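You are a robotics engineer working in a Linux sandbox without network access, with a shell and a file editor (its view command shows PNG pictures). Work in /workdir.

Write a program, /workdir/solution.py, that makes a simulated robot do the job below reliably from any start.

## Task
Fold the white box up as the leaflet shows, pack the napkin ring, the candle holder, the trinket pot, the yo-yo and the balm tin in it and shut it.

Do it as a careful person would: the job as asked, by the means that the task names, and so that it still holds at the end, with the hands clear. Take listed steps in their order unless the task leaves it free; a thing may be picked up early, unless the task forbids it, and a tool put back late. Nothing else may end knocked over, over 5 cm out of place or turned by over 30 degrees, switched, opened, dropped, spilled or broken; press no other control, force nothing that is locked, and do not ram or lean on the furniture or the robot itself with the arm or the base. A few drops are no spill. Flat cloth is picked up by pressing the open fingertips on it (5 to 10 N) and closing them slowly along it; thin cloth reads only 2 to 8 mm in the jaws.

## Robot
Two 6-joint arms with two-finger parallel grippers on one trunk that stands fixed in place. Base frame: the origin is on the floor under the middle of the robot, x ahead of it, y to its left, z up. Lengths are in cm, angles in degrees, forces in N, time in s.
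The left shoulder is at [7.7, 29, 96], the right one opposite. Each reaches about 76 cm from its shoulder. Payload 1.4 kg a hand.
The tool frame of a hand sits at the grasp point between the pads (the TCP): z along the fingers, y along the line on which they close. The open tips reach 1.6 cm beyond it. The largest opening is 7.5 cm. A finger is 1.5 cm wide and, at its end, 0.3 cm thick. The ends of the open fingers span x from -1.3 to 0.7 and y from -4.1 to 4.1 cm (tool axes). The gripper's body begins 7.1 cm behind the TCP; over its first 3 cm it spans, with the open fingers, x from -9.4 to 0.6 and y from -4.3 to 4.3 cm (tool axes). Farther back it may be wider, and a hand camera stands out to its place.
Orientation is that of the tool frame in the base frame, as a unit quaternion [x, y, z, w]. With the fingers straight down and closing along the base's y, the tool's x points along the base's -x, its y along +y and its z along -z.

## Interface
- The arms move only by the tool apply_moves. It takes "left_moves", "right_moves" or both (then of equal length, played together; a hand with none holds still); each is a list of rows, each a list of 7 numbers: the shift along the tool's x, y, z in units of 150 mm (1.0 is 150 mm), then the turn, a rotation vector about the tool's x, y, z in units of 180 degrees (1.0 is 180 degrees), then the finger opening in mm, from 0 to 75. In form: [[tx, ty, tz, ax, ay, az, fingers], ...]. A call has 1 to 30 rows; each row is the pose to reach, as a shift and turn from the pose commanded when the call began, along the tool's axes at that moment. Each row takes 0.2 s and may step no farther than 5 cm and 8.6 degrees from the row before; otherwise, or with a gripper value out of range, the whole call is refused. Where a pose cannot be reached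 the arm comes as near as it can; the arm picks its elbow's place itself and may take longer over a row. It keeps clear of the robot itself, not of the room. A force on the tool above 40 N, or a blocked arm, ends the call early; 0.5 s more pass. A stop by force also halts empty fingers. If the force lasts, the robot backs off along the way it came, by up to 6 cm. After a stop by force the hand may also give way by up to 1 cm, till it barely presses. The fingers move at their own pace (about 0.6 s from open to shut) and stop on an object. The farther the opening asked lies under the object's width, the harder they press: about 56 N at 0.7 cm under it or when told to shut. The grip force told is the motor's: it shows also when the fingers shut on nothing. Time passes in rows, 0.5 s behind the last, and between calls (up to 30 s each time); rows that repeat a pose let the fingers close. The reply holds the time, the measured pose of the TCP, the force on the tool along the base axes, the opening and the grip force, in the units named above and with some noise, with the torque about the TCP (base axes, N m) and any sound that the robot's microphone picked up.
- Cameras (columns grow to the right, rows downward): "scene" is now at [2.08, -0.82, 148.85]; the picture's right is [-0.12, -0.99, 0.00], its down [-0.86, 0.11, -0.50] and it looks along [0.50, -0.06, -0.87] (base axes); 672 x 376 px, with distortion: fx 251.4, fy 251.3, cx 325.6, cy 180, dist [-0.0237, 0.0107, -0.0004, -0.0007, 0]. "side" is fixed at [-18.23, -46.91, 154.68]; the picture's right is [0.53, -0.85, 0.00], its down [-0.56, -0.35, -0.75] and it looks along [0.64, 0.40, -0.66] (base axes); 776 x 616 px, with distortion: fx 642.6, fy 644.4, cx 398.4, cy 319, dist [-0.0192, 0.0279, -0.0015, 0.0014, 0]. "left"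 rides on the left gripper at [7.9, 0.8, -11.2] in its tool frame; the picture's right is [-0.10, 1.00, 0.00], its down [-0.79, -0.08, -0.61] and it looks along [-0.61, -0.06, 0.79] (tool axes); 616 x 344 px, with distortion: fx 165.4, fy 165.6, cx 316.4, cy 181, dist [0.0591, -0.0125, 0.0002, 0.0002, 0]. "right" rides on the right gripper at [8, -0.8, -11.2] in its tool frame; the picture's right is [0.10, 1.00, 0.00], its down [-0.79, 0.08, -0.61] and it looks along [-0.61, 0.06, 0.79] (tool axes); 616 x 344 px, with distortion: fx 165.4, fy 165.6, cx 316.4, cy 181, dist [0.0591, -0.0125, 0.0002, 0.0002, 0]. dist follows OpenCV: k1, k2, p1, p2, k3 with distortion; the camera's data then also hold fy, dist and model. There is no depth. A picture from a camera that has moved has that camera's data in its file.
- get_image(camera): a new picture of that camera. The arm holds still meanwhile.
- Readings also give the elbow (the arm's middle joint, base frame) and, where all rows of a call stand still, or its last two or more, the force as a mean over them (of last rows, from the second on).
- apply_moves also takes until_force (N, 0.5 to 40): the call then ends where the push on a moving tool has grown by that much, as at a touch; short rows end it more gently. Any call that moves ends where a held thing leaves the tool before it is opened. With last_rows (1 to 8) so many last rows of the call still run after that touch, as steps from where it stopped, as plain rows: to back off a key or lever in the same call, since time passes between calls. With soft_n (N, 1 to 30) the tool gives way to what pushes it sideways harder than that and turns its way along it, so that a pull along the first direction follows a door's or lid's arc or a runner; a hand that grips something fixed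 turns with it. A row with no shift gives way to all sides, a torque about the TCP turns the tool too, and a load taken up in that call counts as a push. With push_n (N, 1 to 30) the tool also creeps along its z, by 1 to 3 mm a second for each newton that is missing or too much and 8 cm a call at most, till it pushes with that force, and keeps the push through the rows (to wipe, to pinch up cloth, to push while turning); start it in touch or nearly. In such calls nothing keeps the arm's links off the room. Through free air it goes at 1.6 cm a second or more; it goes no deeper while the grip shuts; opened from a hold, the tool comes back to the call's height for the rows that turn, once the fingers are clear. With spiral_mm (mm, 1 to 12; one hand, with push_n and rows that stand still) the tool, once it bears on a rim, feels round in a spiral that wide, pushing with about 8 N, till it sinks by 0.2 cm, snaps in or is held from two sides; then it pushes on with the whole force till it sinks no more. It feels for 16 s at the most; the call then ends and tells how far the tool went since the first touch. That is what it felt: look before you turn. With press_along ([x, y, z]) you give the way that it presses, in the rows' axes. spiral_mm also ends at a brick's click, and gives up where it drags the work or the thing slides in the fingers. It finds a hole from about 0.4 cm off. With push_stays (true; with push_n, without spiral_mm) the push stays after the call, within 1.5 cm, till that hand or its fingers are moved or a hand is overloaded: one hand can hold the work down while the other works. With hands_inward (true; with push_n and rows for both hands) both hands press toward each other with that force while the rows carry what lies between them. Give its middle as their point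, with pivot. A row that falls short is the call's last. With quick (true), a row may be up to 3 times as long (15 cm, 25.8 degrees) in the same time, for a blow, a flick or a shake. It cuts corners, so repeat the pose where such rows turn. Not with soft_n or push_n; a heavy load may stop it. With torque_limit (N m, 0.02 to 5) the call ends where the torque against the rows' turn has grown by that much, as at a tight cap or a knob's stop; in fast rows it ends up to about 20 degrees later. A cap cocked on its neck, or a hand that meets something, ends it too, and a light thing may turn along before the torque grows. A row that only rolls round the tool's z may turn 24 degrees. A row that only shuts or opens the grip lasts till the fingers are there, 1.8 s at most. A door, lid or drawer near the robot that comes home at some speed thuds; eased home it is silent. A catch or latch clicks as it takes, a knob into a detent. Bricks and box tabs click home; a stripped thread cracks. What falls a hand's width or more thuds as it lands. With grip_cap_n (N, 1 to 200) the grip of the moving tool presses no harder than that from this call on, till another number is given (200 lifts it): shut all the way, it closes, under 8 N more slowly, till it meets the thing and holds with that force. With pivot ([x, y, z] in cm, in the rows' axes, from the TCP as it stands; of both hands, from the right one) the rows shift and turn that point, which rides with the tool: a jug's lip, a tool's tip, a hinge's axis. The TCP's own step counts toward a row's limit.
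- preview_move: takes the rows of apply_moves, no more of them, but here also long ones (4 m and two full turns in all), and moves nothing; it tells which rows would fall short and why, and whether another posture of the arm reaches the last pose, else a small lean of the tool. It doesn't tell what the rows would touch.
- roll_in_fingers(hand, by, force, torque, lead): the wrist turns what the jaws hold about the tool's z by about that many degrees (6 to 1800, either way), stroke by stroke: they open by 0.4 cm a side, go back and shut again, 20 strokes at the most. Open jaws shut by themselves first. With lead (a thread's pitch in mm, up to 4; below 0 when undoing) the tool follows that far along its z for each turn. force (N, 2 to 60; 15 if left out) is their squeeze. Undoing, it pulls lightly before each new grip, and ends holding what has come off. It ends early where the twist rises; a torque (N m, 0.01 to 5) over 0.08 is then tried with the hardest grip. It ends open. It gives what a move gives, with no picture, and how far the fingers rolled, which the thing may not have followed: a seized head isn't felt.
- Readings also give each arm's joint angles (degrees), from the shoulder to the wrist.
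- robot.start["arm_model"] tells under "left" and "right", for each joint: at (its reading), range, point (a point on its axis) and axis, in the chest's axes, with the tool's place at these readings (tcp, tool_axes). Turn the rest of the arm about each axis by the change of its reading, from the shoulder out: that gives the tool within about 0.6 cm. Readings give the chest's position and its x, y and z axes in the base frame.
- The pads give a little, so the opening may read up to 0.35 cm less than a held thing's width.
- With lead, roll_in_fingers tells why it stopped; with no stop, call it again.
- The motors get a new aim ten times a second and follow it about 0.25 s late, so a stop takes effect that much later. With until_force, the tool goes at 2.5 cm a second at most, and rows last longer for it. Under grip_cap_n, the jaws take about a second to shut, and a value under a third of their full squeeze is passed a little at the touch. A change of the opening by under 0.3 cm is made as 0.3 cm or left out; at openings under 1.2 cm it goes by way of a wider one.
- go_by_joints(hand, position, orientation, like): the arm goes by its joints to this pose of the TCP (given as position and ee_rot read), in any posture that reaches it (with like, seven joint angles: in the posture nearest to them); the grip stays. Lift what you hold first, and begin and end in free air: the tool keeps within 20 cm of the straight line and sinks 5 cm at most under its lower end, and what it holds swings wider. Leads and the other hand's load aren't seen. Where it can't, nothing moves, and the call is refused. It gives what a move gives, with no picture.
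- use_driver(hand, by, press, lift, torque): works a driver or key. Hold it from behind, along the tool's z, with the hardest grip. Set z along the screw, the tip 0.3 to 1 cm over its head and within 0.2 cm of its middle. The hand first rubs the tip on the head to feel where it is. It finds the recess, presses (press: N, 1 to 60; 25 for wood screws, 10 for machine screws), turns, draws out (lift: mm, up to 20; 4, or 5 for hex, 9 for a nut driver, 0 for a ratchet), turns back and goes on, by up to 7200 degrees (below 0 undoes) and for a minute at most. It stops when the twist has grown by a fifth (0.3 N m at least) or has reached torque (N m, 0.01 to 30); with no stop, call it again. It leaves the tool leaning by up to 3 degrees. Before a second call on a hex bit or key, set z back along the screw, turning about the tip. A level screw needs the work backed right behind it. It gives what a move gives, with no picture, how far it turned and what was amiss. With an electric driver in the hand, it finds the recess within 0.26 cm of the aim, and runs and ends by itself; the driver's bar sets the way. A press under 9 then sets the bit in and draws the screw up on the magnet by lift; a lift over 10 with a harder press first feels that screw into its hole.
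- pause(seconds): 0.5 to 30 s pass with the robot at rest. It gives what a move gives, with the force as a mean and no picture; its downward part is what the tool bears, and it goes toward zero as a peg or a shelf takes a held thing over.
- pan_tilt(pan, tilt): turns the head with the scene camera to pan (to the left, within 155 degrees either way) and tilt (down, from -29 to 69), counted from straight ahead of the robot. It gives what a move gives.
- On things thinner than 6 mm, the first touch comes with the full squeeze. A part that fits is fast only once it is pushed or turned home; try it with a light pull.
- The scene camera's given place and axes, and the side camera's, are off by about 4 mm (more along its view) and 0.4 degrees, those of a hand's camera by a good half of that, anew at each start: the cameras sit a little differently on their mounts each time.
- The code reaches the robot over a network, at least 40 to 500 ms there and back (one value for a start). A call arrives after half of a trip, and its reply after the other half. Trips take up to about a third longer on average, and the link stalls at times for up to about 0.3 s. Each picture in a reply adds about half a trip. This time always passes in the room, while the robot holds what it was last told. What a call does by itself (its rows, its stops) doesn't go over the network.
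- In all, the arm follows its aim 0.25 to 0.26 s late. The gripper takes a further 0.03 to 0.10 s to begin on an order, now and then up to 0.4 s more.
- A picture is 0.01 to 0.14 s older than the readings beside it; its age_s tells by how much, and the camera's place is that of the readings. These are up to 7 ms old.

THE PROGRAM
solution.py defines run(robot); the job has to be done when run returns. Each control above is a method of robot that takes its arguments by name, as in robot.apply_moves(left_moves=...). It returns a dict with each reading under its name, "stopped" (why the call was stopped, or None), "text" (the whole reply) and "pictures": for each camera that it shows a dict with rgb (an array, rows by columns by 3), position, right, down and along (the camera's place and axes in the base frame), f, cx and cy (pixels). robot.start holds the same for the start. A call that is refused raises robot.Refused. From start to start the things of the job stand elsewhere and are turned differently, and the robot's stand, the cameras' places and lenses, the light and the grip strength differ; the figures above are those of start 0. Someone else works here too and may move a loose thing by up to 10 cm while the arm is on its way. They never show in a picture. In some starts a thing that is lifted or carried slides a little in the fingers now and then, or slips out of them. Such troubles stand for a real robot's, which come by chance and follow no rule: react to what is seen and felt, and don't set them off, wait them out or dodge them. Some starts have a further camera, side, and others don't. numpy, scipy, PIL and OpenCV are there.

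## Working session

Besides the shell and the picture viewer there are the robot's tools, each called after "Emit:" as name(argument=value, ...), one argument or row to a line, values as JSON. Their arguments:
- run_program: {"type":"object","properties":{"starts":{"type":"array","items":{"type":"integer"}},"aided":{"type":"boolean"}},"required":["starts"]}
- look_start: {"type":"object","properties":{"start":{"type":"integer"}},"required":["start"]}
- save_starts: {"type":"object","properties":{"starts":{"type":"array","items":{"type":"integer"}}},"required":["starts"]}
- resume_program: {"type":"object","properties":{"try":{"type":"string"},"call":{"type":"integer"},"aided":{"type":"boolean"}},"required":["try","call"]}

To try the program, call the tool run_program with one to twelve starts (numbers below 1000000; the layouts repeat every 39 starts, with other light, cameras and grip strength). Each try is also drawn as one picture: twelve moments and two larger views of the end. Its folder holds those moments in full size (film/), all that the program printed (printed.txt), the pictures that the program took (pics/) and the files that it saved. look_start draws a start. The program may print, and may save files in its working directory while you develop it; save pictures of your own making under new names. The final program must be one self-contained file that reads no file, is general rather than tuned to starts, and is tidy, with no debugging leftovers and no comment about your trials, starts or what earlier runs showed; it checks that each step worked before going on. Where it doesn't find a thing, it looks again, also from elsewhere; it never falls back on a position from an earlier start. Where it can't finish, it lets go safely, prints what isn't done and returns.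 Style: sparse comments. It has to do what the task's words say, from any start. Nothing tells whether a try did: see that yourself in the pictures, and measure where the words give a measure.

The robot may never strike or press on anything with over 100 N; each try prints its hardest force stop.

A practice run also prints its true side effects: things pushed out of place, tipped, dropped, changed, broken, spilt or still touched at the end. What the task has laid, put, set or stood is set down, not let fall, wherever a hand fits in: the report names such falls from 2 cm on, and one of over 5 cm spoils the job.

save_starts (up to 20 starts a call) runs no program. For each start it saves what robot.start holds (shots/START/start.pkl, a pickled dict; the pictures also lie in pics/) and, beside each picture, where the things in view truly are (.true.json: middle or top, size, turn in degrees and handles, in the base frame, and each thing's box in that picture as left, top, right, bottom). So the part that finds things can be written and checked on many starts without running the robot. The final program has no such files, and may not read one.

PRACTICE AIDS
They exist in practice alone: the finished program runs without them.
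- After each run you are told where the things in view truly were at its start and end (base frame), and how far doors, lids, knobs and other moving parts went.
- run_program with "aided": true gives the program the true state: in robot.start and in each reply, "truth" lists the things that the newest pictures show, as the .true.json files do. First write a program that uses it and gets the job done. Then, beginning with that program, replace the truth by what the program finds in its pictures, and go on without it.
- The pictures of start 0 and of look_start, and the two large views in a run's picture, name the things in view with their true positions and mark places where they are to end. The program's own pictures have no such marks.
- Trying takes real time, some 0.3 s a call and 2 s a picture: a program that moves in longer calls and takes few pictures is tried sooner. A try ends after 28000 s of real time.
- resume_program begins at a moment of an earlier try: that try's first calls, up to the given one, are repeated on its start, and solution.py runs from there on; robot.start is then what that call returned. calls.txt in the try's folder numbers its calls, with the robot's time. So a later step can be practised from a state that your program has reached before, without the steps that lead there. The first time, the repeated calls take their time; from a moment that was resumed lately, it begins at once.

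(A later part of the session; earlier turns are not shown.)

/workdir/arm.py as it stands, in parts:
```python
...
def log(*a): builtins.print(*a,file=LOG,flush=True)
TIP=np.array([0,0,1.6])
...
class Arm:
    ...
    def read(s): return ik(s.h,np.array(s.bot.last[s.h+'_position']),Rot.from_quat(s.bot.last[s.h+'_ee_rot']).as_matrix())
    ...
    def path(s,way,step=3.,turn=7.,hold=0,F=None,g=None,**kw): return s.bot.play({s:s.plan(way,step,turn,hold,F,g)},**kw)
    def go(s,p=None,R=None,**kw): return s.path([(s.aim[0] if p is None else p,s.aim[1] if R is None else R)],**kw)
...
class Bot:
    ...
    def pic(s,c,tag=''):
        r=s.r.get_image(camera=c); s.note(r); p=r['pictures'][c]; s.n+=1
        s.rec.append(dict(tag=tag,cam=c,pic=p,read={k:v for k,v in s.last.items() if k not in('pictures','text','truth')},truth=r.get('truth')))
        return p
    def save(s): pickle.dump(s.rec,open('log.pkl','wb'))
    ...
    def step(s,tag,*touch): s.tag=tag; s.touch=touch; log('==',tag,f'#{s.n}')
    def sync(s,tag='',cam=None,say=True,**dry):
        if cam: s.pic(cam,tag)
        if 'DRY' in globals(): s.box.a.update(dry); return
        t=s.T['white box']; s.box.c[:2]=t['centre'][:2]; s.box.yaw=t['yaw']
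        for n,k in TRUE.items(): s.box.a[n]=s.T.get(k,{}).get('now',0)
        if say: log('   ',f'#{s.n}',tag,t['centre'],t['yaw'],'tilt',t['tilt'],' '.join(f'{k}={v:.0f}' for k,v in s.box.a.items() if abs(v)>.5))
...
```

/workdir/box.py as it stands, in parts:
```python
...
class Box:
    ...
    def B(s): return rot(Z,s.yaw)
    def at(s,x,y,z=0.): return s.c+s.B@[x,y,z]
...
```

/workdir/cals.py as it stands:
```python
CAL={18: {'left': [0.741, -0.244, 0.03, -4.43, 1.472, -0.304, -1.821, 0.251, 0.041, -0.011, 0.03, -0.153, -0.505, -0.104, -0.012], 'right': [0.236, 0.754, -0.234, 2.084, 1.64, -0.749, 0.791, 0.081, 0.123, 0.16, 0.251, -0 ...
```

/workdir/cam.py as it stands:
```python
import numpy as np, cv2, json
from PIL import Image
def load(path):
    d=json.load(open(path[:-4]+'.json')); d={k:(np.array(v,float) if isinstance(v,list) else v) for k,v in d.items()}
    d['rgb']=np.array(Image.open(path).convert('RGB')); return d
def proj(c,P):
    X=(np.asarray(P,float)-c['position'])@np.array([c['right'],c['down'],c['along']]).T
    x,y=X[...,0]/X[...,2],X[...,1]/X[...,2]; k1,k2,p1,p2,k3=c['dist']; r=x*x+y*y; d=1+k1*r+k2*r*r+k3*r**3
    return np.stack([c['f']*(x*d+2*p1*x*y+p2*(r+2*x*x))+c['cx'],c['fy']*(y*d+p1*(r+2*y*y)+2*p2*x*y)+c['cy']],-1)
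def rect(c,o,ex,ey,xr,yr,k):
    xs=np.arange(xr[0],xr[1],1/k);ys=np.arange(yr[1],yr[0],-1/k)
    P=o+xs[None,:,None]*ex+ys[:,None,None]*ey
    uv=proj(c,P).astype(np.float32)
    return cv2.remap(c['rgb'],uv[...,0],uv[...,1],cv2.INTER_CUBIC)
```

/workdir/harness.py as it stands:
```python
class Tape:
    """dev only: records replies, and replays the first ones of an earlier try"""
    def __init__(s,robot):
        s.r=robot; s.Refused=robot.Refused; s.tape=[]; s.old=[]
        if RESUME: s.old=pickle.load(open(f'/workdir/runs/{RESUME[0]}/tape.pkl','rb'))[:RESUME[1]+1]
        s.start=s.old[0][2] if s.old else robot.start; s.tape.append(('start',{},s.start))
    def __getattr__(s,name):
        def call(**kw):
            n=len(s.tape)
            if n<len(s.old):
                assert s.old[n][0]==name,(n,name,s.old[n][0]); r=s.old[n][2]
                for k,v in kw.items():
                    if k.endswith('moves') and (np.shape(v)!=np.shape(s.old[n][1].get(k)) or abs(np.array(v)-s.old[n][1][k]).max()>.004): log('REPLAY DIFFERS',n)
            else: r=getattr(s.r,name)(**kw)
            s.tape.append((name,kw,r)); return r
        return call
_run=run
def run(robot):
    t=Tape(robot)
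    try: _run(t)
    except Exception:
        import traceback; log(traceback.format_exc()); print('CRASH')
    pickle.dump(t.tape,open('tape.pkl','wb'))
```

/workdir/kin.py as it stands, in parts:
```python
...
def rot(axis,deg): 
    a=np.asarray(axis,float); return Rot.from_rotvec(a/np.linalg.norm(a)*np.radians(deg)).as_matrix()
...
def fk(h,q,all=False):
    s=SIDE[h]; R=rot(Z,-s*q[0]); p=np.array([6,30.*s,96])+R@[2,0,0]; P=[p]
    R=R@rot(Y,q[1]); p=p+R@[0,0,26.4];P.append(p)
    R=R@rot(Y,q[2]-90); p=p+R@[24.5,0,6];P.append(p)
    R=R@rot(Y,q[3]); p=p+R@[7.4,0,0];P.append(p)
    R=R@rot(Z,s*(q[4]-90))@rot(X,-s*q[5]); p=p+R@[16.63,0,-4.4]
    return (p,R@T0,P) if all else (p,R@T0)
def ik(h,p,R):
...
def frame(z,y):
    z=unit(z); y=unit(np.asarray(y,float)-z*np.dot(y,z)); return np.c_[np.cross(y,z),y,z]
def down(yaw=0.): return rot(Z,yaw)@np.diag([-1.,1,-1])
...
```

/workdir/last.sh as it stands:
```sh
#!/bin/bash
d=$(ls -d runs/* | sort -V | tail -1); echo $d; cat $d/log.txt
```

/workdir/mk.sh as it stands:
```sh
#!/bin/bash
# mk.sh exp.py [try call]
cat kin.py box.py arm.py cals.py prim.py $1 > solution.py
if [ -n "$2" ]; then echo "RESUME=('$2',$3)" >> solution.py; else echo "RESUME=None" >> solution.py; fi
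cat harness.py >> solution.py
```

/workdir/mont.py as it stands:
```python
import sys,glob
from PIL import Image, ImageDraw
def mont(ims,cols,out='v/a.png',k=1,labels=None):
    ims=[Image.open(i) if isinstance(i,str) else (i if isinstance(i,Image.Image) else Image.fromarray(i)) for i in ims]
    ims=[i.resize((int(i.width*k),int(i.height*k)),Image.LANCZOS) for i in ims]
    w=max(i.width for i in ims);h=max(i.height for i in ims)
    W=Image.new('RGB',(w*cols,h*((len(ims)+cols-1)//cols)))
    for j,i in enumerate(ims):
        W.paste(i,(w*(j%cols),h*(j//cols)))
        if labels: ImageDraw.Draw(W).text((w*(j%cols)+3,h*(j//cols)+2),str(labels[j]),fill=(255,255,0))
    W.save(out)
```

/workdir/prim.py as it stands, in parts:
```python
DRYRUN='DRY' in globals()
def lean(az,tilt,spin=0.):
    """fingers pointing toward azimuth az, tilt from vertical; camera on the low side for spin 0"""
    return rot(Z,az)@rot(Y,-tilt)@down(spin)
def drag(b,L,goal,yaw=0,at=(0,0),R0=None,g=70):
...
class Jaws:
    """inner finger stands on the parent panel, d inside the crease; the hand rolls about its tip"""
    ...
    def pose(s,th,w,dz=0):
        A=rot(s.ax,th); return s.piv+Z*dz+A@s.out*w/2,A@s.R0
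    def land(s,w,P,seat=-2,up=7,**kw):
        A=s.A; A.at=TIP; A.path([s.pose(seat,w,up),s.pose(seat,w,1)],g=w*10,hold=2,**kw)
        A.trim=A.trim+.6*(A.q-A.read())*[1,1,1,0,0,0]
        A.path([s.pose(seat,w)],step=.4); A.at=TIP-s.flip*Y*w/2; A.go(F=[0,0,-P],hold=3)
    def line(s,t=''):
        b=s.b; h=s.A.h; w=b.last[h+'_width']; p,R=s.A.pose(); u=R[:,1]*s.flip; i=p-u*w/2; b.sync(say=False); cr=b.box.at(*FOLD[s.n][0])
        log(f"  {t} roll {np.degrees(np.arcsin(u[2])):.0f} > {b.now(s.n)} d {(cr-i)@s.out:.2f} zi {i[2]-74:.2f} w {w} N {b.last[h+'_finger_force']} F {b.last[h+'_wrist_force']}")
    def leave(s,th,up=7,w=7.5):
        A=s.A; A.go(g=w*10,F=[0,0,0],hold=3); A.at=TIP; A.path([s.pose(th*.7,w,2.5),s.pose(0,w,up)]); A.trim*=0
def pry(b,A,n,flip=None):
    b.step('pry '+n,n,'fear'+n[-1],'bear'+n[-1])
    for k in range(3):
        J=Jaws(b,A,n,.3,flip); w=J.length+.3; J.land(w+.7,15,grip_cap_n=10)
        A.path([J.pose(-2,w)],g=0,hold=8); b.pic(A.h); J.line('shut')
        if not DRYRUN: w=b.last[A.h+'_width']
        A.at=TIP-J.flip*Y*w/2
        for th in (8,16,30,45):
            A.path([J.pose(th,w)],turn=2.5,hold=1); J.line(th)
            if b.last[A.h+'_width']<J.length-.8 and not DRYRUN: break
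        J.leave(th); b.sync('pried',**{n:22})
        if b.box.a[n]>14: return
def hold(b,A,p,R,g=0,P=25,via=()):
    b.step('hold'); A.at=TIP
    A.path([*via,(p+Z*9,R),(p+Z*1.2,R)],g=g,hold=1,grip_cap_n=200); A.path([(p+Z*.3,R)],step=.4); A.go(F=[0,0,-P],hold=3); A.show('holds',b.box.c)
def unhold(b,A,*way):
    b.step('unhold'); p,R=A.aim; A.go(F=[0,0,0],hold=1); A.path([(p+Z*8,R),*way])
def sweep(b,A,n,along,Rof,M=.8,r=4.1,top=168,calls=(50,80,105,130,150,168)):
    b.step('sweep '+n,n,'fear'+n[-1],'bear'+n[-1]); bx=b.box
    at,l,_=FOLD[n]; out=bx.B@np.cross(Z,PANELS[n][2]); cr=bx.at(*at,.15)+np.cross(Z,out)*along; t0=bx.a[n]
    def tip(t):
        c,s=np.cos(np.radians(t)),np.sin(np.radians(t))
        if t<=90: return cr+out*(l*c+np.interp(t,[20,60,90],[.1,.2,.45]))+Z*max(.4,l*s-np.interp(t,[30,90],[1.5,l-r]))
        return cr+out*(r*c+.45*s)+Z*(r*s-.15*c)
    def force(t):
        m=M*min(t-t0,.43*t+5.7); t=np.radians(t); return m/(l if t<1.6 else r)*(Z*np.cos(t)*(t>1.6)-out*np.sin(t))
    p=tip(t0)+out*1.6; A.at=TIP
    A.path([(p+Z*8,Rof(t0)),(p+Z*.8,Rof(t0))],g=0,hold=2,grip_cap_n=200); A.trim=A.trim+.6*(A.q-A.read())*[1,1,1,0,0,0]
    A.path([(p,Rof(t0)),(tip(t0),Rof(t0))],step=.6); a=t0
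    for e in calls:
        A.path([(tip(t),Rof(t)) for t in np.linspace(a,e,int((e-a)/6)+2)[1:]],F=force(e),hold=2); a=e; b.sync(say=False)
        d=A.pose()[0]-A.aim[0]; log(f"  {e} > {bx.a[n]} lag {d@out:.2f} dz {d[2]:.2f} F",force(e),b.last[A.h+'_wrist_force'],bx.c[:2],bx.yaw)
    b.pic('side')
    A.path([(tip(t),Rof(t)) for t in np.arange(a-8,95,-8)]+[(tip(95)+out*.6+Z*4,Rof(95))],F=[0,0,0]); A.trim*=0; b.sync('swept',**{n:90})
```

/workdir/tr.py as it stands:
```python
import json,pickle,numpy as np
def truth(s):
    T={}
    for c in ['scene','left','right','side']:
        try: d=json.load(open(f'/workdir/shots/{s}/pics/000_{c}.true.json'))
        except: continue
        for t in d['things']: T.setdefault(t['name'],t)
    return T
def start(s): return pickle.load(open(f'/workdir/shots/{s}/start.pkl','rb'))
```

Emit:
resume_program(
  try="019_start28",
  call=29,
  aided=true,
)

```text
start 28: the program ran to its end; ended at 165 s after 59 calls; force stops 0; side effects: gift box is still touched; picture: runs/024_start28/film.png
truly, at the start (base frame, cm): white box middle [40.3, 21.9, 74.1], turned 8.0 degrees; napkin ring middle [40.8, -13.0, 75.0], turned -77.0 degrees; white box inside top [40.3, 22.1, 74.3], turned 8.0 degrees; candle holder middle [39.6, -25.4, 75.0], turned 97.0 degrees; trinket pot middle [32.2, -9.9, 75.1], turned 38.0 degrees; yo-yo middle [55.7, -17.6, 75.1], turned -125.0 degrees; balm tin middle [47.3, -5.2, 74.9], turned -77.0 degrees; white box left front ear middle [31.6, 10.2, 74.1], turned to -0.0 degrees (shut 90.0, open 0.0); white box left side middle [30.2, 20.6, 74.1], turned to -0.0 degrees (shut 90.0, open 0.0); white box front wall middle [41.7, 11.6, 74.1], turned to -0.0 degrees (shut 90.0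, open 0.0); white box wall top middle [42.1, 8.7, 74.1], turned to -0.0 degrees (shut 90.0, open 0.0); white box inner wall middle [42.5, 5.9, 74.1], turned to -0.0 degrees (shut 90.0, open 0.0); white box left back ear middle [28.8, 30.9, 74.1], turned to 0.0 degrees (shut 90.0, open 0.0); white box back wall middle [38.9, 32.3, 74.1], turned to -0.0 degrees (shut 90.0, open 0.0); white box right front ear middle [51.8, 12.9, 74.1], turned to -0.0 degrees (shut 90.0, open 0.0); white box right side middle [50.4, 23.3, 74.1], turned to -0.0 degrees (shut 90.0, open 0.0)
truly, at the end (base frame, cm): white box middle [38.7, 22.3, 74.1], turned 3.0 degrees; napkin ring middle [40.8, -13.0, 75.0], turned -77.0 degrees; white box inside top [38.7, 22.5, 74.3], turned 3.0 degrees; candle holder middle [39.6, -25.4, 75.0], turned 97.0 degrees; trinket pot middle [32.2, -9.9, 75.1], turned 38.0 degrees; yo-yo middle [55.7, -17.6, 75.1], turned -125.0 degrees; white box left side middle [31.0, 22.0, 76.7], turned to 87.3 degrees (shut 90.0, open 0.0); white box front wall middle [39.2, 11.9, 74.2], turned to 0.1 degrees (shut 90.0, open 0.0); white box right side middle [48.9, 22.8, 74.4], turned to 6.1 degrees (shut 90.0, open 0.0); white box left front ear middle [29.5, 12.1, 76.6], turned to -39.7 degrees (shut 90.0, open 0.0); white box wall top middle [39.3, 9.0, 74.2], turned to -0.0 degrees (shut 90.0, open 0.0); white box right back ear middle [48.4, 33.2, 74.4], turned to 0.2 degrees (shut 90.0, open 0.0); white box inner wall middle [39.5, 6.1, 74.2], turned to -0.0 degrees (shut 90.0, open 0.0); white box back wall middle [38.2, 32.8, 74.1], turned to 0.1 degrees (shut 90.0, open 0.0); white box left back ear middle [28.7, 31.6, 76.6], turned to -40.0 degrees (shut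 90.0, open 0.0); white box right front ear middle [49.4, 12.3, 74.4], turned to 0.0 degrees (shut 90.0, open 0.0)
truly, parts that move: white box left front ear turns from 90 (shut) to 0 (open) degrees: -0 at the start, -78.9 to -0 on the way, -39.7 at the end; white box left side turns from 90 (shut) to 0 (open) degrees: -0 at the start, -0 to 161.9 on the way, 87.3 at the end; white box front wall turns from 90 (shut) to 0 (open) degrees: -0 at the start, -0 to 0.3 on the way, 0.1 at the end; white box wall top turns from 90 (shut) to 0 (open) degrees: -0 at the start, -0 to -0 on the way, -0 at the end; white box inner wall turns from 90 (shut) to 0 (open) degrees: -0 at the start, -0 to -0 on the way, -0 at the end; white box left back ear turns from 90 (shut) to 0 (open) degrees: 0 at the start, -78.9 to 0.1 on the way, -40 at the end; white box back wall turns from 90 (shut) to 0 (open) degrees: -0 at the start, -0 to 0.2 on the way, 0.1 at the end; white box right front ear turns from 90 (shut) to 0 (open) degrees: -0 at the start, -0 to -0 on the way, 0 at the end
```

```bash
cd /workdir && ./last.sh | tail -n +15
```

```text
== hold #30
  63.6 holds right aim [ 4.13 -1.72  0.3 ] err [-0.51 -0.39 -0.81] dq [-0.05  0.15  1.29 -0.48 -0.42  0.79] F [-3.8, -7.4, 28.3] w 0.0 36.0
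== sweep sideL #33
  50 > 45.4 lag 0.27 dz 0.11 F [3.25 0.23 0.  ] [-3.0, -0.7, -5.8] [39.6 21.5] 4.0
  80 > 63.2 lag 0.92 dz -0.10 F [6.16 0.43 0.  ] [-5.4, 1.1, 1.2] [39.7 21.7] 3.0
  105 > 99.0 lag -0.08 dz 0.11 F [ 9.56  0.67 -2.57] [-3.5, -1.0, 1.2] [39.8 21.7] 3.0
  130 > 128.8 lag -0.34 dz 0.11 F [ 9.19  0.64 -7.73] [-6.8, -0.6, 0.9] [39.8 21.7] 3.0
  150 > 147.9 lag -0.16 dz 0.07 F [  6.83   0.48 -11.86] [-7.0, 1.6, 17.1] [39.8 21.7] 3.0
  168 > 161.9 lag 0.30 dz -0.00 F [  3.15   0.22 -14.88] [-11.4, 5.1, 32.3] [39.8 21.7] 3.0
    #43 swept [39.8, 21.7, 74.1] 3.0 tilt 0 sideL=88 fearL=-40 bearL=-40
== unhold #44
== pry sideR #46
  shut roll -2 > 1.0 d 0.34 zi -0.01 w 5.41 N 8.3 F [4.5, -1.1, 10.8]
  8 roll 8 > 11.4 d 0.43 zi 0.02 w 5.37 N 6.8 F [1.4, -0.2, 11.4]
  16 roll 15 > 1.2 d 0.06 zi 0.09 w 3.96 N 0.1 F [-3.5, 0.8, 5.7]
    #55 pried [39.7, 21.8, 74.2] 3.0 tilt 0 sideL=88 fearL=-40 bearL=-40 sideR=1
  shut roll -2 > 1.9 d 0.49 zi 0.02 w 5.57 N 7.5 F [5.1, -2.0, 9.4]
  8 roll 8 > 12.2 d 0.24 zi 0.02 w 5.28 N 7.7 F [3.8, -1.2, 10.4]
  16 roll 15 > 3.1 d -0.11 zi 0.12 w 3.67 N 0.0 F [-1.8, 0.4, 4.9]
    #64 pried [39.3, 21.9, 74.1] 3.0 tilt 0 sideL=88 fearL=-40 bearL=-40 sideR=3
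  shut roll -2 > 3.1 d 0.25 zi 0.00 w 5.35 N 6.5 F [4.5, -0.8, 10.6]
  8 roll 8 > 12.6 d 0.04 zi 0.05 w 5.06 N 6.2 F [4.6, -1.3, 8.5]
  16 roll 16 > 2.9 d -0.34 zi 0.09 w 3.94 N 0.0 F [2.4, -2.2, 6.8]
    #73 pried [38.5, 21.9, 74.2] 3.0 tilt 0 sideL=87 fearL=-40 bearL=-40 sideR=3
== hold #74
 143.7 holds right aim [-2.89 -2.15  0.3 ] err [-0.37 -0.32 -0.66] dq [ 0.05  0.07  1.48 -1.26 -0.12  0.56] F [-2.8, -6.3, 28.8] w 0.0 36.2
== sweep sideR #77
  50 > 6.1 lag -0.46 dz 0.07 F [-3.25 -0.17  0.  ] [-2.4, 0.7, 0.8] [38.7 22.3] 3.0
  80 > 6.1 lag -1.00 dz 0.30 F [-6.16 -0.32  0.  ] [-6.7, -0.8, 0.7] [38.7 22.3] 3.0
  105 > 6.1 lag -1.97 dz 0.04 F [-9.57 -0.5  -2.57] [6.5, -0.2, -2.7] [38.7 22.3] 3.0
  130 > 6.1 lag -1.81 dz -0.24 F [-9.19 -0.48 -7.73] [5.0, 0.5, -1.4] [38.7 22.3] 3.0
  150 > 6.1 lag -1.34 dz -0.58 F [ -6.84  -0.36 -11.86] [-0.4, 0.8, -1.8] [38.7 22.3] 3.0
  168 > 6.1 lag -0.78 dz -0.72 F [ -3.16  -0.17 -14.88] [-1.8, 0.2, 5.4] [38.7 22.3] 3.0
    #87 swept [38.7, 22.3, 74.1] 3.0 tilt 0 sideL=87 fearL=-40 bearL=-40 sideR=6
```

```bash
cd /workdir && cat >> prim.py <<'E'
def ear_tip(bx,n,a,r=4.2,z=2.6):
    sx=1 if n[-1]=='R' else -1; sy=1 if n[0]=='b' else -1; c,s=np.cos(np.radians(a)),np.sin(np.radians(a))
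    d=np.array([-sx*s,sy*c]); m=np.array([sx*c,sy*s])
    return bx.at(*(np.array([sx*7.65,sy*7.57])+r*d+m*.9),z)
E
cat > e22.py <<'E'
def run(robot):
    b=Bot(robot,CAL[28]); L,R=b.L,b.R; bx=b.box
    drag(b,L,(38.5,21))
    L.go(L.aim[0]+Z*2,down(-90))
    pry(b,L,'sideL'); L.go(bx.at(-11,10,8),bx.B@lean(-90,30))
    hold(b,R,bx.at(4,-2),bx.B@lean(78,40),via=[(bx.at(3,-20,12),bx.B@lean(78,40))])
    sweep(b,L,'sideL',0,lambda t:bx.B@rot(Y,-np.interp(t,[30,60,110],[3,6,18]))@lean(-90,30))
    n='bearL'; b.step('ear',n); H=bx.B@lean(-80,30); p=ear_tip(bx,n,-65)
    L.path([(p+Z*6,H),(p,H)]); a=-65
    for e in (0,45,90,130,150,170):
        L.path([(ear_tip(bx,n,t),H) for t in np.arange(a,e+1,10)]+[(ear_tip(bx,n,e),H)],hold=2); b.sync(f'in {e}')
        if e==170: b.pic('side')
        a=max(-65,e-110); L.path([(ear_tip(bx,n,t),H) for t in np.arange(e,a-1,-10)]); b.sync('out')
    L.go(L.aim[0]+[0,3,7]); unhold(b,R,(bx.at(-3,-22,12),R.aim[1]))
    for n,d,P,cap in (('sideR',0,28,14),('flap',0,28,14),('wingR',-.3,28,14),('wingL',.3,28,14),('inner',.1,24,12)):
        b.step('pry '+n,n); log(d,P,cap)
        if n=='inner': L.go(bx.at(0,0,10),down(-30))
        J=Jaws(b,L,n,d,1 if n=='inner' else None); J.flip=-1 if n=='inner' else J.flip; J.R0=frame(-Z,J.out*J.flip); w=J.length+d; J.land(w+.9,P,grip_cap_n=cap); J.line('land')
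        L.path([J.pose(-2,w)],g=0,hold=8); J.line('shut')
        if not DRYRUN: w=b.last['left_width']
        L.at=TIP-J.flip*Y*w/2
        for th in (8,16,30,45):
            L.path([J.pose(th,w)],turn=2.5,hold=1); b.pic('left') if th==8 else 0; J.line(th)
            if b.last['left_width']<J.length-1 and not DRYRUN: break
        J.leave(th); b.sync('pried',**{n:22})
    b.pic('side'); b.save()
E
./mk.sh e22.py 024_start28 43 && python3 dry.py 28 'ear,pry,unh'
```

```text
pry sideL      lim 6(l6)
ear            hands 1.3(Lfing) box 0.0(lfing/sideL)
unhold         
pry sideR      
pry flap       
pry wingR      
pry wingL      lim 7(l6) box 1.4(lfing/bearL)
pry inner      box 1.6(lfing/sideR) hands 0.4(Lbody) self 0.1()
dry ok, t= 223
```

```bash
cd /workdir && sed -i 's/unhold(b,R,(bx.at(-3,-22,12)/unhold(b,R,(bx.at(-3,-36,12)/' e22.py && ./mk.sh e22.py 024_start28 43
```

```text
(no output)
```

Emit:
resume_program(
  try="024_start28",
  call=43,
  aided=true,
)

```text
start 28: the program ran to its end; ended at 242 s after 72 calls; force stops 0; side effects: none; picture: runs/025_start28/film.png
truly, at the start (base frame, cm): white box middle [40.3, 21.9, 74.1], turned 8.0 degrees; napkin ring middle [40.8, -13.0, 75.0], turned -77.0 degrees; white box inside top [40.3, 22.1, 74.3], turned 8.0 degrees; candle holder middle [39.6, -25.4, 75.0], turned 97.0 degrees; trinket pot middle [32.2, -9.9, 75.1], turned 38.0 degrees; yo-yo middle [55.7, -17.6, 75.1], turned -125.0 degrees; balm tin middle [47.3, -5.2, 74.9], turned -77.0 degrees; white box left front ear middle [31.6, 10.2, 74.1], turned to -0.0 degrees (shut 90.0, open 0.0); white box left side middle [30.2, 20.6, 74.1], turned to -0.0 degrees (shut 90.0, open 0.0); white box front wall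 middle [41.7, 11.6, 74.1], turned to -0.0 degrees (shut 90.0, open 0.0); white box wall top middle [42.1, 8.7, 74.1], turned to -0.0 degrees (shut 90.0, open 0.0); white box inner wall middle [42.5, 5.9, 74.1], turned to -0.0 degrees (shut 90.0, open 0.0); white box left back ear middle [28.8, 30.9, 74.1], turned to 0.0 degrees (shut 90.0, open 0.0); white box back wall middle [38.9, 32.3, 74.1], turned to -0.0 degrees (shut 90.0, open 0.0); white box right front ear middle [51.8, 12.9, 74.1], turned to -0.0 degrees (shut 90.0, open 0.0); white box right side middle [50.4, 23.3, 74.1], turned to -0.0 degrees (shut 90.0, open 0.0)
truly, at the end (base frame, cm): white box middle [40.2, 21.4, 74.2], turned 5.0 degrees; napkin ring middle [40.8, -13.0, 75.0], turned -77.0 degrees; white box inside top [40.2, 21.6, 74.3], turned 5.0 degrees; candle holder middle [39.6, -25.4, 75.0], turned 97.0 degrees; trinket pot middle [32.2, -9.9, 75.1], turned 38.0 degrees; yo-yo middle [55.7, -17.6, 75.1], turned -125.0 degrees; balm tin middle [47.3, -5.2, 74.9], turned -77.0 degrees; white box inner wall middle [41.5, 5.3, 74.9], turned to 18.0 degrees (shut 90.0, open 0.0); white box wall top middle [41.3, 8.1, 74.2], turned to -0.8 degrees (shut 90.0, open 0.0); white box front wall middle [41.0, 10.9, 74.2], turned to -0.4 degrees (shut 90.0, open 0.0); white box left front ear middle [31.2, 10.8, 76.5], turned to -39.5 degrees (shut 90.0, open 0.0); white box right front ear middle [51.2, 11.7, 74.7], turned to 0.0 degrees (shut 90.0, open 0.0); white box left side middle [32.3, 20.8, 76.7], turned to 82.7 degrees (shut 90.0, open 0.0); white box right side middle [50.3, 22.2, 74.7], turned to 11.6 degrees (shut 90.0, open 0.0); white box left back ear middle [34.4, 28.8, 77.0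], turned to 84.3 degrees (shut 90.0, open 0.0); white box back wall middle [39.4, 31.8, 74.2], turned to 0.0 degrees (shut 90.0, open 0.0)
truly, parts that move: white box left front ear turns from 90 (shut) to 0 (open) degrees: -0 at the start, -78.9 to -0 on the way, -39.5 at the end; white box left side turns from 90 (shut) to 0 (open) degrees: -0 at the start, -0 to 161.9 on the way, 82.7 at the end; white box front wall turns from 90 (shut) to 0 (open) degrees: -0 at the start, -0.4 to 0.2 on the way, -0.4 at the end; white box wall top turns from 90 (shut) to 0 (open) degrees: -0 at the start, -0.8 to 3.2 on the way, -0.8 at the end; white box inner wall turns from 90 (shut) to 0 (open) degrees: -0 at the start, -0 to 45.2 on the way, 18 at the end; white box left back ear turns from 90 (shut) to 0 (open) degrees: 0 at the start, -78.9 to 156.2 on the way, 84.3 at the end; white box back wall turns from 90 (shut) to 0 (open) degrees: -0 at the start, -0.1 to 0.2 on the way, 0 at the end; white box right front ear turns from 90 (shut) to 0 (open) degrees: -0 at the start, -0 to -0 on the way, 0 at the end
```

```bash
cd /workdir && ./last.sh | tail -n +25
```

```text
== ear #43
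    #45 in 0 [39.8, 21.7, 74.1] 3.0 tilt 0 sideL=88 fearL=-40 bearL=-4
    #46 out [39.8, 21.7, 74.1] 3.0 tilt 0 sideL=88 fearL=-40 bearL=-19
    #47 in 45 [39.8, 21.8, 74.1] 3.0 tilt 0 sideL=94 fearL=-40 bearL=30
    #48 out [39.8, 21.8, 74.1] 3.0 tilt 0 sideL=88 fearL=-40 bearL=5
    #49 in 90 [39.8, 21.8, 74.1] 3.0 tilt 0 lid=1 sideL=93 fearL=-40 bearL=39
    #50 out [39.9, 21.8, 74.1] 3.0 tilt 0 sideL=88 fearL=-40 bearL=5
    #51 in 130 [39.9, 21.8, 74.1] 3.0 tilt 0 sideL=92 fearL=-40 bearL=60
    #52 out [39.9, 21.8, 74.1] 3.0 tilt 0 sideL=89 fearL=-40 bearL=23
    #53 in 150 [39.9, 21.8, 74.1] 4.0 tilt 0 sideL=92 fearL=-40 bearL=91
    #54 out [39.9, 21.8, 74.1] 4.0 tilt 0 sideL=89 fearL=-40 bearL=49
    #55 in 170 [39.9, 21.8, 74.1] 4.0 tilt 0 sideL=83 fearL=-40 bearL=156
    #57 out [39.9, 21.8, 74.1] 4.0 tilt 0 sideL=83 fearL=-40 bearL=84
== unhold #58
== pry sideR #60
0 28 14
  land roll -2 > 0.2 d 0.11 zi -0.25 w 5.98 N 0.1 F [2.3, -1.8, 23.3]
  shut roll -2 > 0.5 d 0.14 zi -0.19 w 5.17 N 14.6 F [2.8, -1.5, 21.8]
  8 roll 7 > 10.4 d 0.25 zi -0.16 w 5.15 N 11.9 F [2.5, -0.5, 20.5]
  16 roll 15 > 18.9 d 0.27 zi -0.15 w 5.1 N 11.2 F [1.9, -1.3, 19.8]
  30 roll 30 > 32.2 d -0.00 zi -0.09 w 4.66 N 14.5 F [-2.8, 0.1, 21.2]
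  45 roll 42 > 11.5 d -0.02 zi 0.08 w 0.86 N 0.0 F [-0.7, 0.0, 8.5]
    #71 pried [40.1, 21.8, 74.1] 4.0 tilt 0 sideL=83 fearL=-40 bearL=84 sideR=12
== pry flap #71
0 28 14
  land roll -2 > 0.2 d 0.15 zi -0.10 w 5.21 N 0.0 F [3.6, 3.6, 21.0]
  shut roll -2 > 0.4 d 0.10 zi -0.01 w 4.51 N 10.7 F [-1.8, 1.4, 18.6]
  8 roll 8 > 10.8 d 0.12 zi 0.02 w 4.47 N 9.5 F [3.8, 2.4, 18.0]
  16 roll 15 > 19.1 d 0.09 zi 0.01 w 4.33 N 10.2 F [3.0, 2.8, 18.0]
  30 roll 30 > 32.3 d -0.24 zi 0.04 w 3.96 N 14.1 F [1.7, 1.9, 17.7]
  45 roll 44 > 47.0 d -0.13 zi 0.04 w 3.94 N 13.3 F [0.2, 1.9, 18.9]
    #82 pried [40.1, 21.6, 74.2] 4.0 tilt 0 flap=19 sideL=83 fearL=-40 bearL=84 sideR=12
== pry wingR #82
-0.3 28 14
  land roll -2 > 0.1 d -0.29 zi -0.26 w 4.8 N 0.1 F [-1.7, 0.0, 23.1]
  shut roll -2 > 0.5 d -0.28 zi -0.14 w 3.96 N 14.0 F [0.5, -0.4, 17.1]
  8 roll 8 > 10.5 d -0.23 zi -0.15 w 3.89 N 11.4 F [1.4, 0.8, 18.5]
  16 roll 14 > 0.1 d -0.12 zi -0.09 w 1.01 N 0.1 F [-2.4, -0.6, 18.0]
    #91 pried [40.2, 21.4, 74.2] 5.0 tilt 0 flap=19 sideL=83 fearL=-40 bearL=84 sideR=12
== pry wingL #91
0.3 28 14
  land roll -1 > 0.4 d -0.39 zi -0.15 w 5.39 N 0.2 F [-0.8, -2.8, 24.6]
  shut roll -1 > 0.4 d -0.28 zi -0.06 w 4.33 N 8.3 F [0.0, -0.4, 20.5]
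  8 roll 9 > 11.4 d -0.15 zi 0.04 w 4.29 N 12.8 F [-1.2, -1.0, 17.6]
  16 roll 17 > 19.2 d -0.13 zi 0.06 w 4.22 N 10.4 F [-1.0, 0.1, 18.6]
  30 roll 31 > 33.1 d -0.16 zi 0.17 w 3.96 N 13.1 F [-0.4, -0.1, 15.9]
  45 roll 45 > 47.6 d -0.03 zi 0.20 w 3.94 N 12.1 F [0.0, 0.5, 15.2]
    #102 pried [40.2, 21.4, 74.2] 5.0 tilt 0 flap=19 sideL=83 fearL=-40 bearL=84 wingL=20 sideR=12
== pry inner #102
0.1 24 12
  land roll -2 > 0.4 d 0.09 zi -0.07 w 5.98 N 0.0 F [4.5, -2.7, 21.4]
  shut roll -2 > 0.7 d 0.03 zi -0.01 w 4.73 N 10.5 F [3.3, -3.5, 17.4]
  8 roll 8 > 10.2 d 0.13 zi 0.03 w 4.69 N 9.2 F [3.4, -2.3, 17.6]
  16 roll 16 > 16.2 d 0.17 zi 0.06 w 4.69 N 8.4 F [1.7, -1.4, 17.8]
  30 roll 30 > 29.8 d 0.14 zi 0.08 w 4.6 N 12.3 F [1.5, -0.3, 19.1]
  45 roll 45 > 45.2 d 0.10 zi 0.04 w 4.55 N 10.5 F [-0.6, 3.2, 21.8]
    #114 pried [40.2, 21.4, 74.2] 5.0 tilt 0 rim=-1 inner=18 flap=19 sideL=83 fearL=-40 bearL=84 wingL=20 sideR=12
```

```bash
cd /workdir && cat > tp.py <<'E'
import pickle,sys,numpy as np
exec(open('kin.py').read()); exec(open('cals.py').read())
np.set_printoptions(precision=1,suppress=True,linewidth=170)
def tips(run,h,calls,c=(0,0,0),st=28):
    t=pickle.load(open(f'runs/{run}/tape.pkl','rb')); k=np.array(CAL[st][h])
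    for i in calls:
        r=t[i][2]; q=ik(h,np.array(r[h+'_position']),Rot.from_quat(r[h+'_ee_rot']).as_matrix()); p,R=fk(h,q+k[:6]); print(i,p+R[:,2]*1.6+k[6:9]-c,r[h+'_wrist_force'],r[h+'_width'])
E
python3 -c "
exec(open('tp.py').read()); tips('025_start28','left',range(44,56),(39.8,21.7,74))"; ls runs/025_start28/pics | head -20
```

```text
44 [-13.1   7.7   2.8] [0.4, -0.6, 1.0] 0.0
45 [-9.5 11.2  2.7] [-3.0, -3.2, 2.0] 0.0
46 [-12.3   8.4   2.5] [2.1, 2.6, -1.9] 0.0
47 [-6.9 11.1  2.6] [-6.2, 3.6, 7.7] 0.0
48 [-12.4   8.    2.6] [2.8, 2.5, -1.5] 0.0
49 [-6.4 10.9  2.7] [-8.8, 18.1, 28.1] 0.0
50 [-10.7  11.    2.5] [2.7, 2.0, -1.6] 0.0
51 [-5.5 10.2  2.4] [-6.6, 22.3, 29.7] 0.0
52 [-7.8 11.5  2.6] [2.9, 1.2, -1.2] 0.0
53 [-4.5  8.4  2.5] [-4.5, 21.0, 26.3] 0.0
54 [-6.7 11.   2.5] [3.0, 0.7, -1.9] 0.0
55 [-5.9  3.7  2.5] [3.2, 2.0, -2.1] 0.0
077_side.json
077_side.png
089_left.json
089_left.png
103_left.json
103_left.png
116_left.json
116_left.png
127_left.json
127_left.png
141_left.json
141_left.png
147_side.json
147_side.png
```

```bash
cd /workdir && cat > crop.py <<'E'
import sys,numpy as np
from cam import load,proj
from mont import mont
def crop(path,c=(39,20,80),w=110,h=90):
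    d=load(path); u,v=proj(d,np.array(c,float)).astype(int); im=d['rgb']
    im=(255*(im/255.)**.6).astype(np.uint8)
    return im[max(0,v-h):v+h,max(0,u-w):u+w]
if __name__=='__main__': mont([crop(p) for p in sys.argv[1:]],min(3,len(sys.argv)-1),k=3 if len(sys.argv)<4 else 2)
E
python3 crop.py runs/025_start28/pics/077_side.png runs/025_start28/pics/147_side.png
```

```text
(no output)
```

View /workdir/v/a.png

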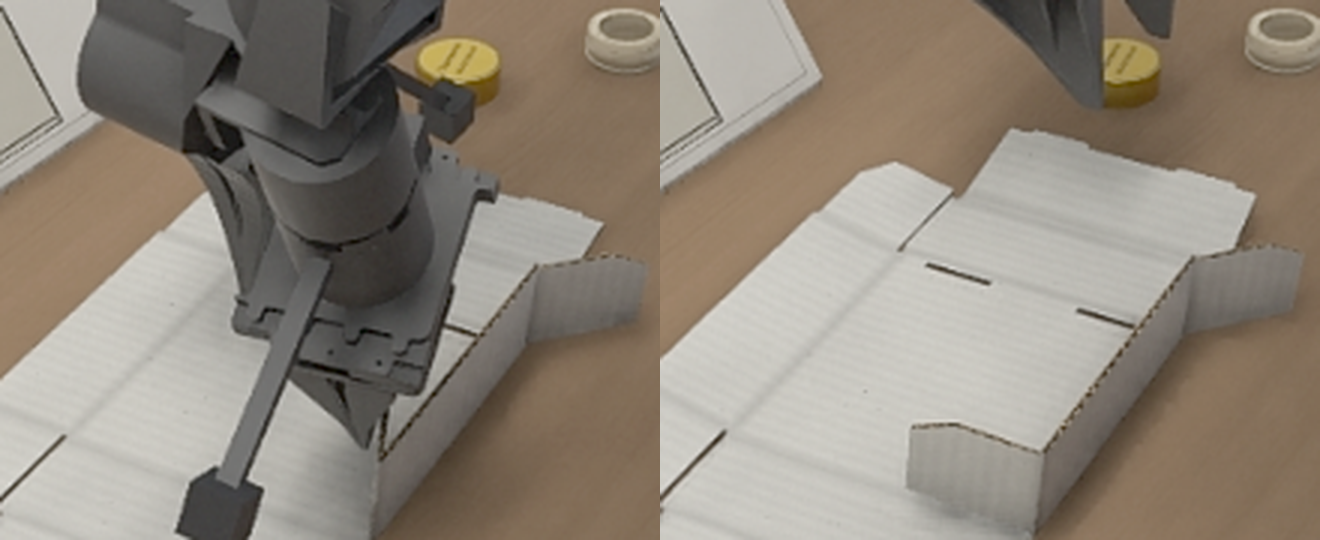

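```bash
cd /workdir
python3 - <<'E'
s=open('prim.py').read()
i=s.index('def pry('); j=s.index('def hold(')
s=s[:i]+'''def pry(b,A,n,flip=None,d=.15,P=26,cap=12):
    b.step('pry '+n,n,'fear'+n[-1],'bear'+n[-1])
    for k in range(5):
        J=Jaws(b,A,n,d,flip); w=J.length+d; J.land(w+.9,P,-3.5,grip_cap_n=cap)
        A.path([J.pose(-3.5,w)],g=0,hold=8); J.line('shut')
        if not DRYRUN: w=b.last[A.h+'_width']
        A.at=TIP-J.flip*Y*w/2
        for th in (15,30,44):
            A.path([J.pose(th,w)],turn=2.5,hold=1)
            if b.last[A.h+'_width']<J.length-1.2 and not DRYRUN: break
        J.leave(th); b.sync(f'pried {th}',A.h,**{n:22})
        if b.box.a[n]>11: return
'''+s[j:]
s=s.replace("calls=(50,80,105,130,150,168)","calls=(55,90,125,150,168)").replace("    b.pic('side')\n    A.path([(tip(t)","    A.path([(tip(t)")
s=s.replace("""        d=A.pose()[0]-A.aim[0]; log(f"  {e} > {bx.a[n]} lag {d@out:.2f} dz {d[2]:.2f} F",force(e),b.last[A.h+'_wrist_force'],bx.c[:2],bx.yaw)""","""        d=A.pose()[0]-A.aim[0]; log(f"  {e} > {bx.a[n]} lag {d@out:.2f} dz {d[2]:.2f} F",b.last[A.h+'_wrist_force'])""")
s=s.replace("b.sync('swept',**{n:90})","b.sync('swept',**{n:90,**({'fear'+n[-1]:-40,'bear'+n[-1]:-40} if 'side' in n else {})})")
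s=s[:s.index('def ear_tip')]+'''def ear(b,A,n,H,r=4.4,gap=1.6,lead=.7):
    b.step('ear '+n,n,'side'+n[-1]); bx=b.box; sx=1 if n[-1]=='R' else -1; sy=1 if n[0]=='b' else -1; A.at=TIP
    def pose(a,w=None,up=0):
        c,s=np.cos(np.radians(a)),np.sin(np.radians(a)); p=np.array([sx*7.65,sy*7.57])+r*np.array([-sx*s,sy*c])+np.array([sx*c*np.interp(a,[90,120],[1,.2]),sy*s*lead])
        w=np.clip(9.4-sx*p[0],0,7.5) if w is None else w
        return bx.at(p[0]+sx*w/2,p[1],np.interp(a,[-60,140],[1.6,3.])+up),H,w*10
    a0=min(bx.a[n],0)-25
    A.path([pose(a0,up=7)],grip_cap_n=200); A.path([pose(a0)],hold=1); a=a0
    for e in (45,100,140):
        A.path([pose(t) for t in np.linspace(a,e,int((e-a)/8)+2)[1:]],hold=1); a=e; b.sync(say=False); log(f"  {e} > {bx.a[n]} side {bx.a['side'+n[-1]]}",b.last[A.h+'_wrist_force'])
    p=lambda w:(bx.at(sx*(8.1-w/2),sy*(7.57-r),3.2),H,w*10)
    A.path([p(w) for w in (4,3.3,2.7,2.1,gap)],hold=3); b.sync(say=False); log(f"  pinch > {bx.a[n]} side {bx.a['side'+n[-1]]}",b.last[A.h+'_wrist_force'],b.last[A.h+'_width'],b.last[A.h+'_finger_force'])
    A.path([p(3.5),pose(130),pose(115,up=1),pose(105,up=5)]); b.sync('ear',**{n:88})
'''
open('prim.py','w').write(s)
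E
cat > e23.py <<'E'
def sides(b):
    L,R=b.L,b.R; bx=b.box
    drag(b,L,(38.5,20))
    L.go(L.aim[0]+Z*2,down(-90))
    pry(b,L,'sideR'); pry(b,L,'sideL'); L.go(bx.at(-11,8,8),bx.B@lean(-85,30))
    hold(b,R,bx.at(4,-2),bx.B@lean(78,40),via=[(bx.at(3,-20,12),bx.B@lean(78,40))])
    sweep(b,L,'sideL',0,lambda t:bx.B@rot(Y,-np.interp(t,[30,60,110],[3,6,18]))@lean(-90,30))
    L.go(bx.at(-6,10,10)); L.go(bx.at(11,8,9),bx.B@lean(-90,30)); unhold(b,R)
    hold(b,R,bx.at(-3,-2),bx.B@lean(80,38))
    sweep(b,L,'sideR',0,lambda t:bx.B@rot(Y,np.interp(t,[30,80],[3,18]))@lean(-90,30))
def ears(b):
    L,R=b.L,b.R; bx=b.box
    b.step('to ears'); L.go(bx.at(6,14,11)); unhold(b,R,(bx.at(0,-22,10),bx.B@lean(90,44)))
    hold(b,L,bx.at(0,5.5),bx.B@lean(-80,30))
    ear(b,R,'fearL',bx.B@lean(90,44)); ear(b,R,'fearR',bx.B@lean(90,44))
    R.go(bx.at(0,-14,10)); unhold(b,L,(bx.at(0,16,11),down(0)),(bx.at(0,16,11),down(90)))
    hold(b,R,bx.at(0,-2),bx.B@lean(85,30))
    ear(b,L,'bearL',bx.B@down(90)); ear(b,L,'bearR',bx.B@down(90))
def run(robot):
    b=Bot(robot,CAL[28]); sides(b); ears(b)
    b.pic('side'); b.save()
E
./mk.sh e23.py && python3 dry.py 28 ''
```

```text
CRASH
drag           
pry sideR      
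pry sideL      
hold           box 1.1(rfing/sideL)
sweep sideL    lim 10(l6) hands 2.6(Lbody) plat 2.0(lbody)
unhold         
sweep sideR    lim 11(l4) hands 1.5(Lbody)
.09 F [-0.7, 0.4, -0.5]
  150 > 22 lag -1.25 dz -0.52 F [-0.7, 0.4, -0.5]
  168 > 22 lag -0.57 dz -1.05 F [-0.7, 0.4, -0.5]
== to ears #53
UNREACHABLE left [44.5 34.  85. ] [ -12.15   49.69   63.47   90.85   64.38 -102.83]
Traceback (most recent call last):
  File "/workdir/solution.py", line 266, in run
    try: _run(t)
  File "/workdir/solution.py", line 244, in run
    b=Bot(robot,CAL[28]); sides(b); ears(b)
  File "/workdir/solution.py", line 237, in ears
    b.step('to ears'); L.go(bx.at(6,14,11)); unhold(b,R,(bx.at(0,-22,10),bx.B@lean(90,44)))
  File "/workdir/solution.py", line 106, in go
  File "/workdir/solution.py", line 105, in path
  File "/workdir/solution.py", line 101, in plan
    q=s.joints(*p); s.lead=np.clip(s.lead+(q-s.q)*3,-LAG,LAG); s.q=q
  File "/workdir/solution.py", line 89, in joints
    if q is None or min((q-s.off-LIM[:,0]).min(),(LIM[:,1]-q+s.off).min())<0: log('UNREACHABLE',s.h,p,q); s.bot.save(); raise RuntimeError('unreachable')
RuntimeError: unreachable
```

```bash
cd /workdir && sed -i "s/L.go(bx.at(6,14,11)); unhold/L.go(bx.at(5,4,11)); L.go(bx.at(0,13,11),bx.B@lean(-75,30)); unhold/" e23.py && ./mk.sh e23.py && python3 dry.py 28 'to,hold,unh,ear'
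```

```text
hold           box 1.1(rfing/sideL)
unhold         box 1.1(rfing/sideL)
to ears        lim 10(l4) self 2.9()
ear fearL      hands 2.8(Lbody)
ear fearR      box 2.2(rfing/fearL)
ear bearL      hands 0.2(Lfing) self 2.3()
ear bearR      hands 0.3(Lcam) self -1.6() box 2.6(lfing/bearL)
dry ok, t= 202
```

```bash
cd /workdir && python3 - <<'E'
s=open('e23.py').read()
s=s.replace(",(bx.at(0,16,11),down(0)),(bx.at(0,16,11),down(90)))",",(bx.at(0,13,10),bx.B@lean(-80,44)))").replace("bx.B@down(90)","bx.B@lean(-84,44)")
open('e23.py','w').write(s)
E
./mk.sh e23.py && python3 dry.py 28 'to,hold,unh,ear'
```

```text
CRASH
hold           box 1.1(rfing/sideL)
unhold         lim 9(l6) box 1.1(rfing/sideL)
to ears        lim 10(l4) self 2.9()
ear fearL      hands 2.8(Lbody)
ear fearR      box 2.2(rfing/fearL)
ear bearL      lim 2(l6)
.37 75.62] [ -25.28   18.87  145.82   32.99   49.03 -115.93]
Traceback (most recent call last):
  File "/workdir/solution.py", line 266, in run
    try: _run(t)
  File "/workdir/solution.py", line 244, in run
    b=Bot(robot,CAL[28]); sides(b); ears(b)
  File "/workdir/solution.py", line 242, in ears
    ear(b,L,'bearL',bx.B@lean(-84,44)); ear(b,L,'bearR',bx.B@lean(-84,44))
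  File "/workdir/solution.py", line 221, in ear
    A.path([pose(t) for t in np.linspace(a,e,int((e-a)/8)+2)[1:]],hold=1); a=e; b.sync(say=False); log(f"  {e} > {bx.a[n]} side {bx.a['side'+n[-1]]}",b.last[A.h+'_wrist_force'])
  File "/workdir/solution.py", line 105, in path
  File "/workdir/solution.py", line 101, in plan
    q=s.joints(*p); s.lead=np.clip(s.lead+(q-s.q)*3,-LAG,LAG); s.q=q
  File "/workdir/solution.py", line 89, in joints
    if q is None or min((q-s.off-LIM[:,0]).min(),(LIM[:,1]-q+s.off).min())<0: log('UNREACHABLE',s.h,p,q); s.bot.save(); raise RuntimeError('unreachable')
RuntimeError: unreachable
```

```bash
cd /workdir && python3 - <<'E'
s=open('prim.py').read()
s=s.replace("return bx.at(p[0]+sx*w/2,p[1],np.interp(a,[-60,140],[1.6,3.])+up),H,w*10","return bx.at(*p,np.interp(a,[-60,140],[1.6,3.])+up)+H(a)[:,1]*np.sign(H(a)[0,1])*sx*w/2,H(a),w*10")
s=s.replace("sy*(7.57-r),3.2),H,w*10)","sy*(7.57-r),3.2),H(160),w*10)")
open('prim.py','w').write(s)
s=open('e23.py').read()
s=s.replace("'fearL',bx.B@","'fearL',lambda a:bx.B@").replace("'fearR',bx.B@","'fearR',lambda a:bx.B@").replace("'bearL',bx.B@lean(-84,44)","'bearL',lambda a:bx.B@lean(np.interp(a,[60,150],[-65,-82]),44)").replace("'bearR',bx.B@lean(-84,44)","'bearR',lambda a:bx.B@lean(np.interp(a,[60,150],[-75,-88]),44)").replace("lean(-80,44)","lean(-70,44)")
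open('e23.py','w').write(s)
E
./mk.sh e23.py && python3 dry.py 28 'to,hold,unh,ear'
```

```text
hold           box 1.1(rfing/sideL)
unhold         box 1.1(rfing/sideL)
to ears        lim 10(l4) self 2.9()
ear fearL      hands 2.8(Lbody)
ear fearR      box 2.2(rfing/fearL)
ear bearL      plat 1.1(lcam) hands 0.4(Lfing)
ear bearR      hands 0.2(Lfing) box 2.2(lfing/bearL)
dry ok, t= 198
```

```bash
cd /workdir && python3 - <<'E'
s=open('e23.py').read()
i=s.index('def ears'); j=s.index('def run')
s=s[:i]+'''def ears(b):
    L,R=b.L,b.R; bx=b.box
    b.step('to ears'); L.go(bx.at(5,4,11)); L.go(bx.at(0,12,11),bx.B@lean(-75,44)); unhold(b,R)
    hold(b,R,bx.at(0,-5.5),bx.B@lean(85,35))
    ear(b,L,'bearL',lambda a:bx.B@lean(np.interp(a,[60,150],[-71,-82]),44)); ear(b,L,'bearR',lambda a:bx.B@lean(np.interp(a,[60,150],[-75,-88]),44))
    b.step('swap'); L.go(bx.at(0,8,11),bx.B@lean(-85,25)); unhold(b,R,(bx.at(0,-16,10),bx.B@lean(90,44)))
    hold(b,L,bx.at(0,3.8),bx.B@lean(-85,25))
    ear(b,R,'fearL',lambda a:bx.B@lean(90,44)); ear(b,R,'fearR',lambda a:bx.B@lean(90,44))
'''+s[j:]
open('e23.py','w').write(s)
E
./mk.sh e23.py && python3 dry.py 28 'to,hold,unh,ear,swap'
```

```text
hold           box 1.1(lfing/bearR)
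unhold         box 1.1(rfing/sideL)
to ears        lim 10(l4) self 2.9()
ear bearL      lim 11(l6) plat 2.3(lbody)
ear bearR      box 2.2(lfing/bearL)
swap           
ear fearL      hands 0.5(Lbody)
ear fearR      hands 1.0(Lfing) box 2.2(rfing/fearL)
dry ok, t= 196
```

```bash
cd /workdir && sed -i "s/hold(b,L,bx.at(0,3.8),bx.B@lean(-85,25))/hold(b,L,bx.at(0,3.7),bx.B@lean(-88,31))/" e23.py && sed -i "s/sx\*(8.1-w\/2),sy\*(7.57-r)/sx*(8.1-w\/2),sy*(7.57-3.8)/" prim.py && ./mk.sh e23.py && python3 dry.py 28 'hold,ear f'
```

```text
hold           box 0.6(lfing/bearR)
ear fearL      hands 2.2(Lfing)
ear fearR      hands 2.4(Lfing) box 2.2(rfing/fearL)
dry ok, t= 196
```

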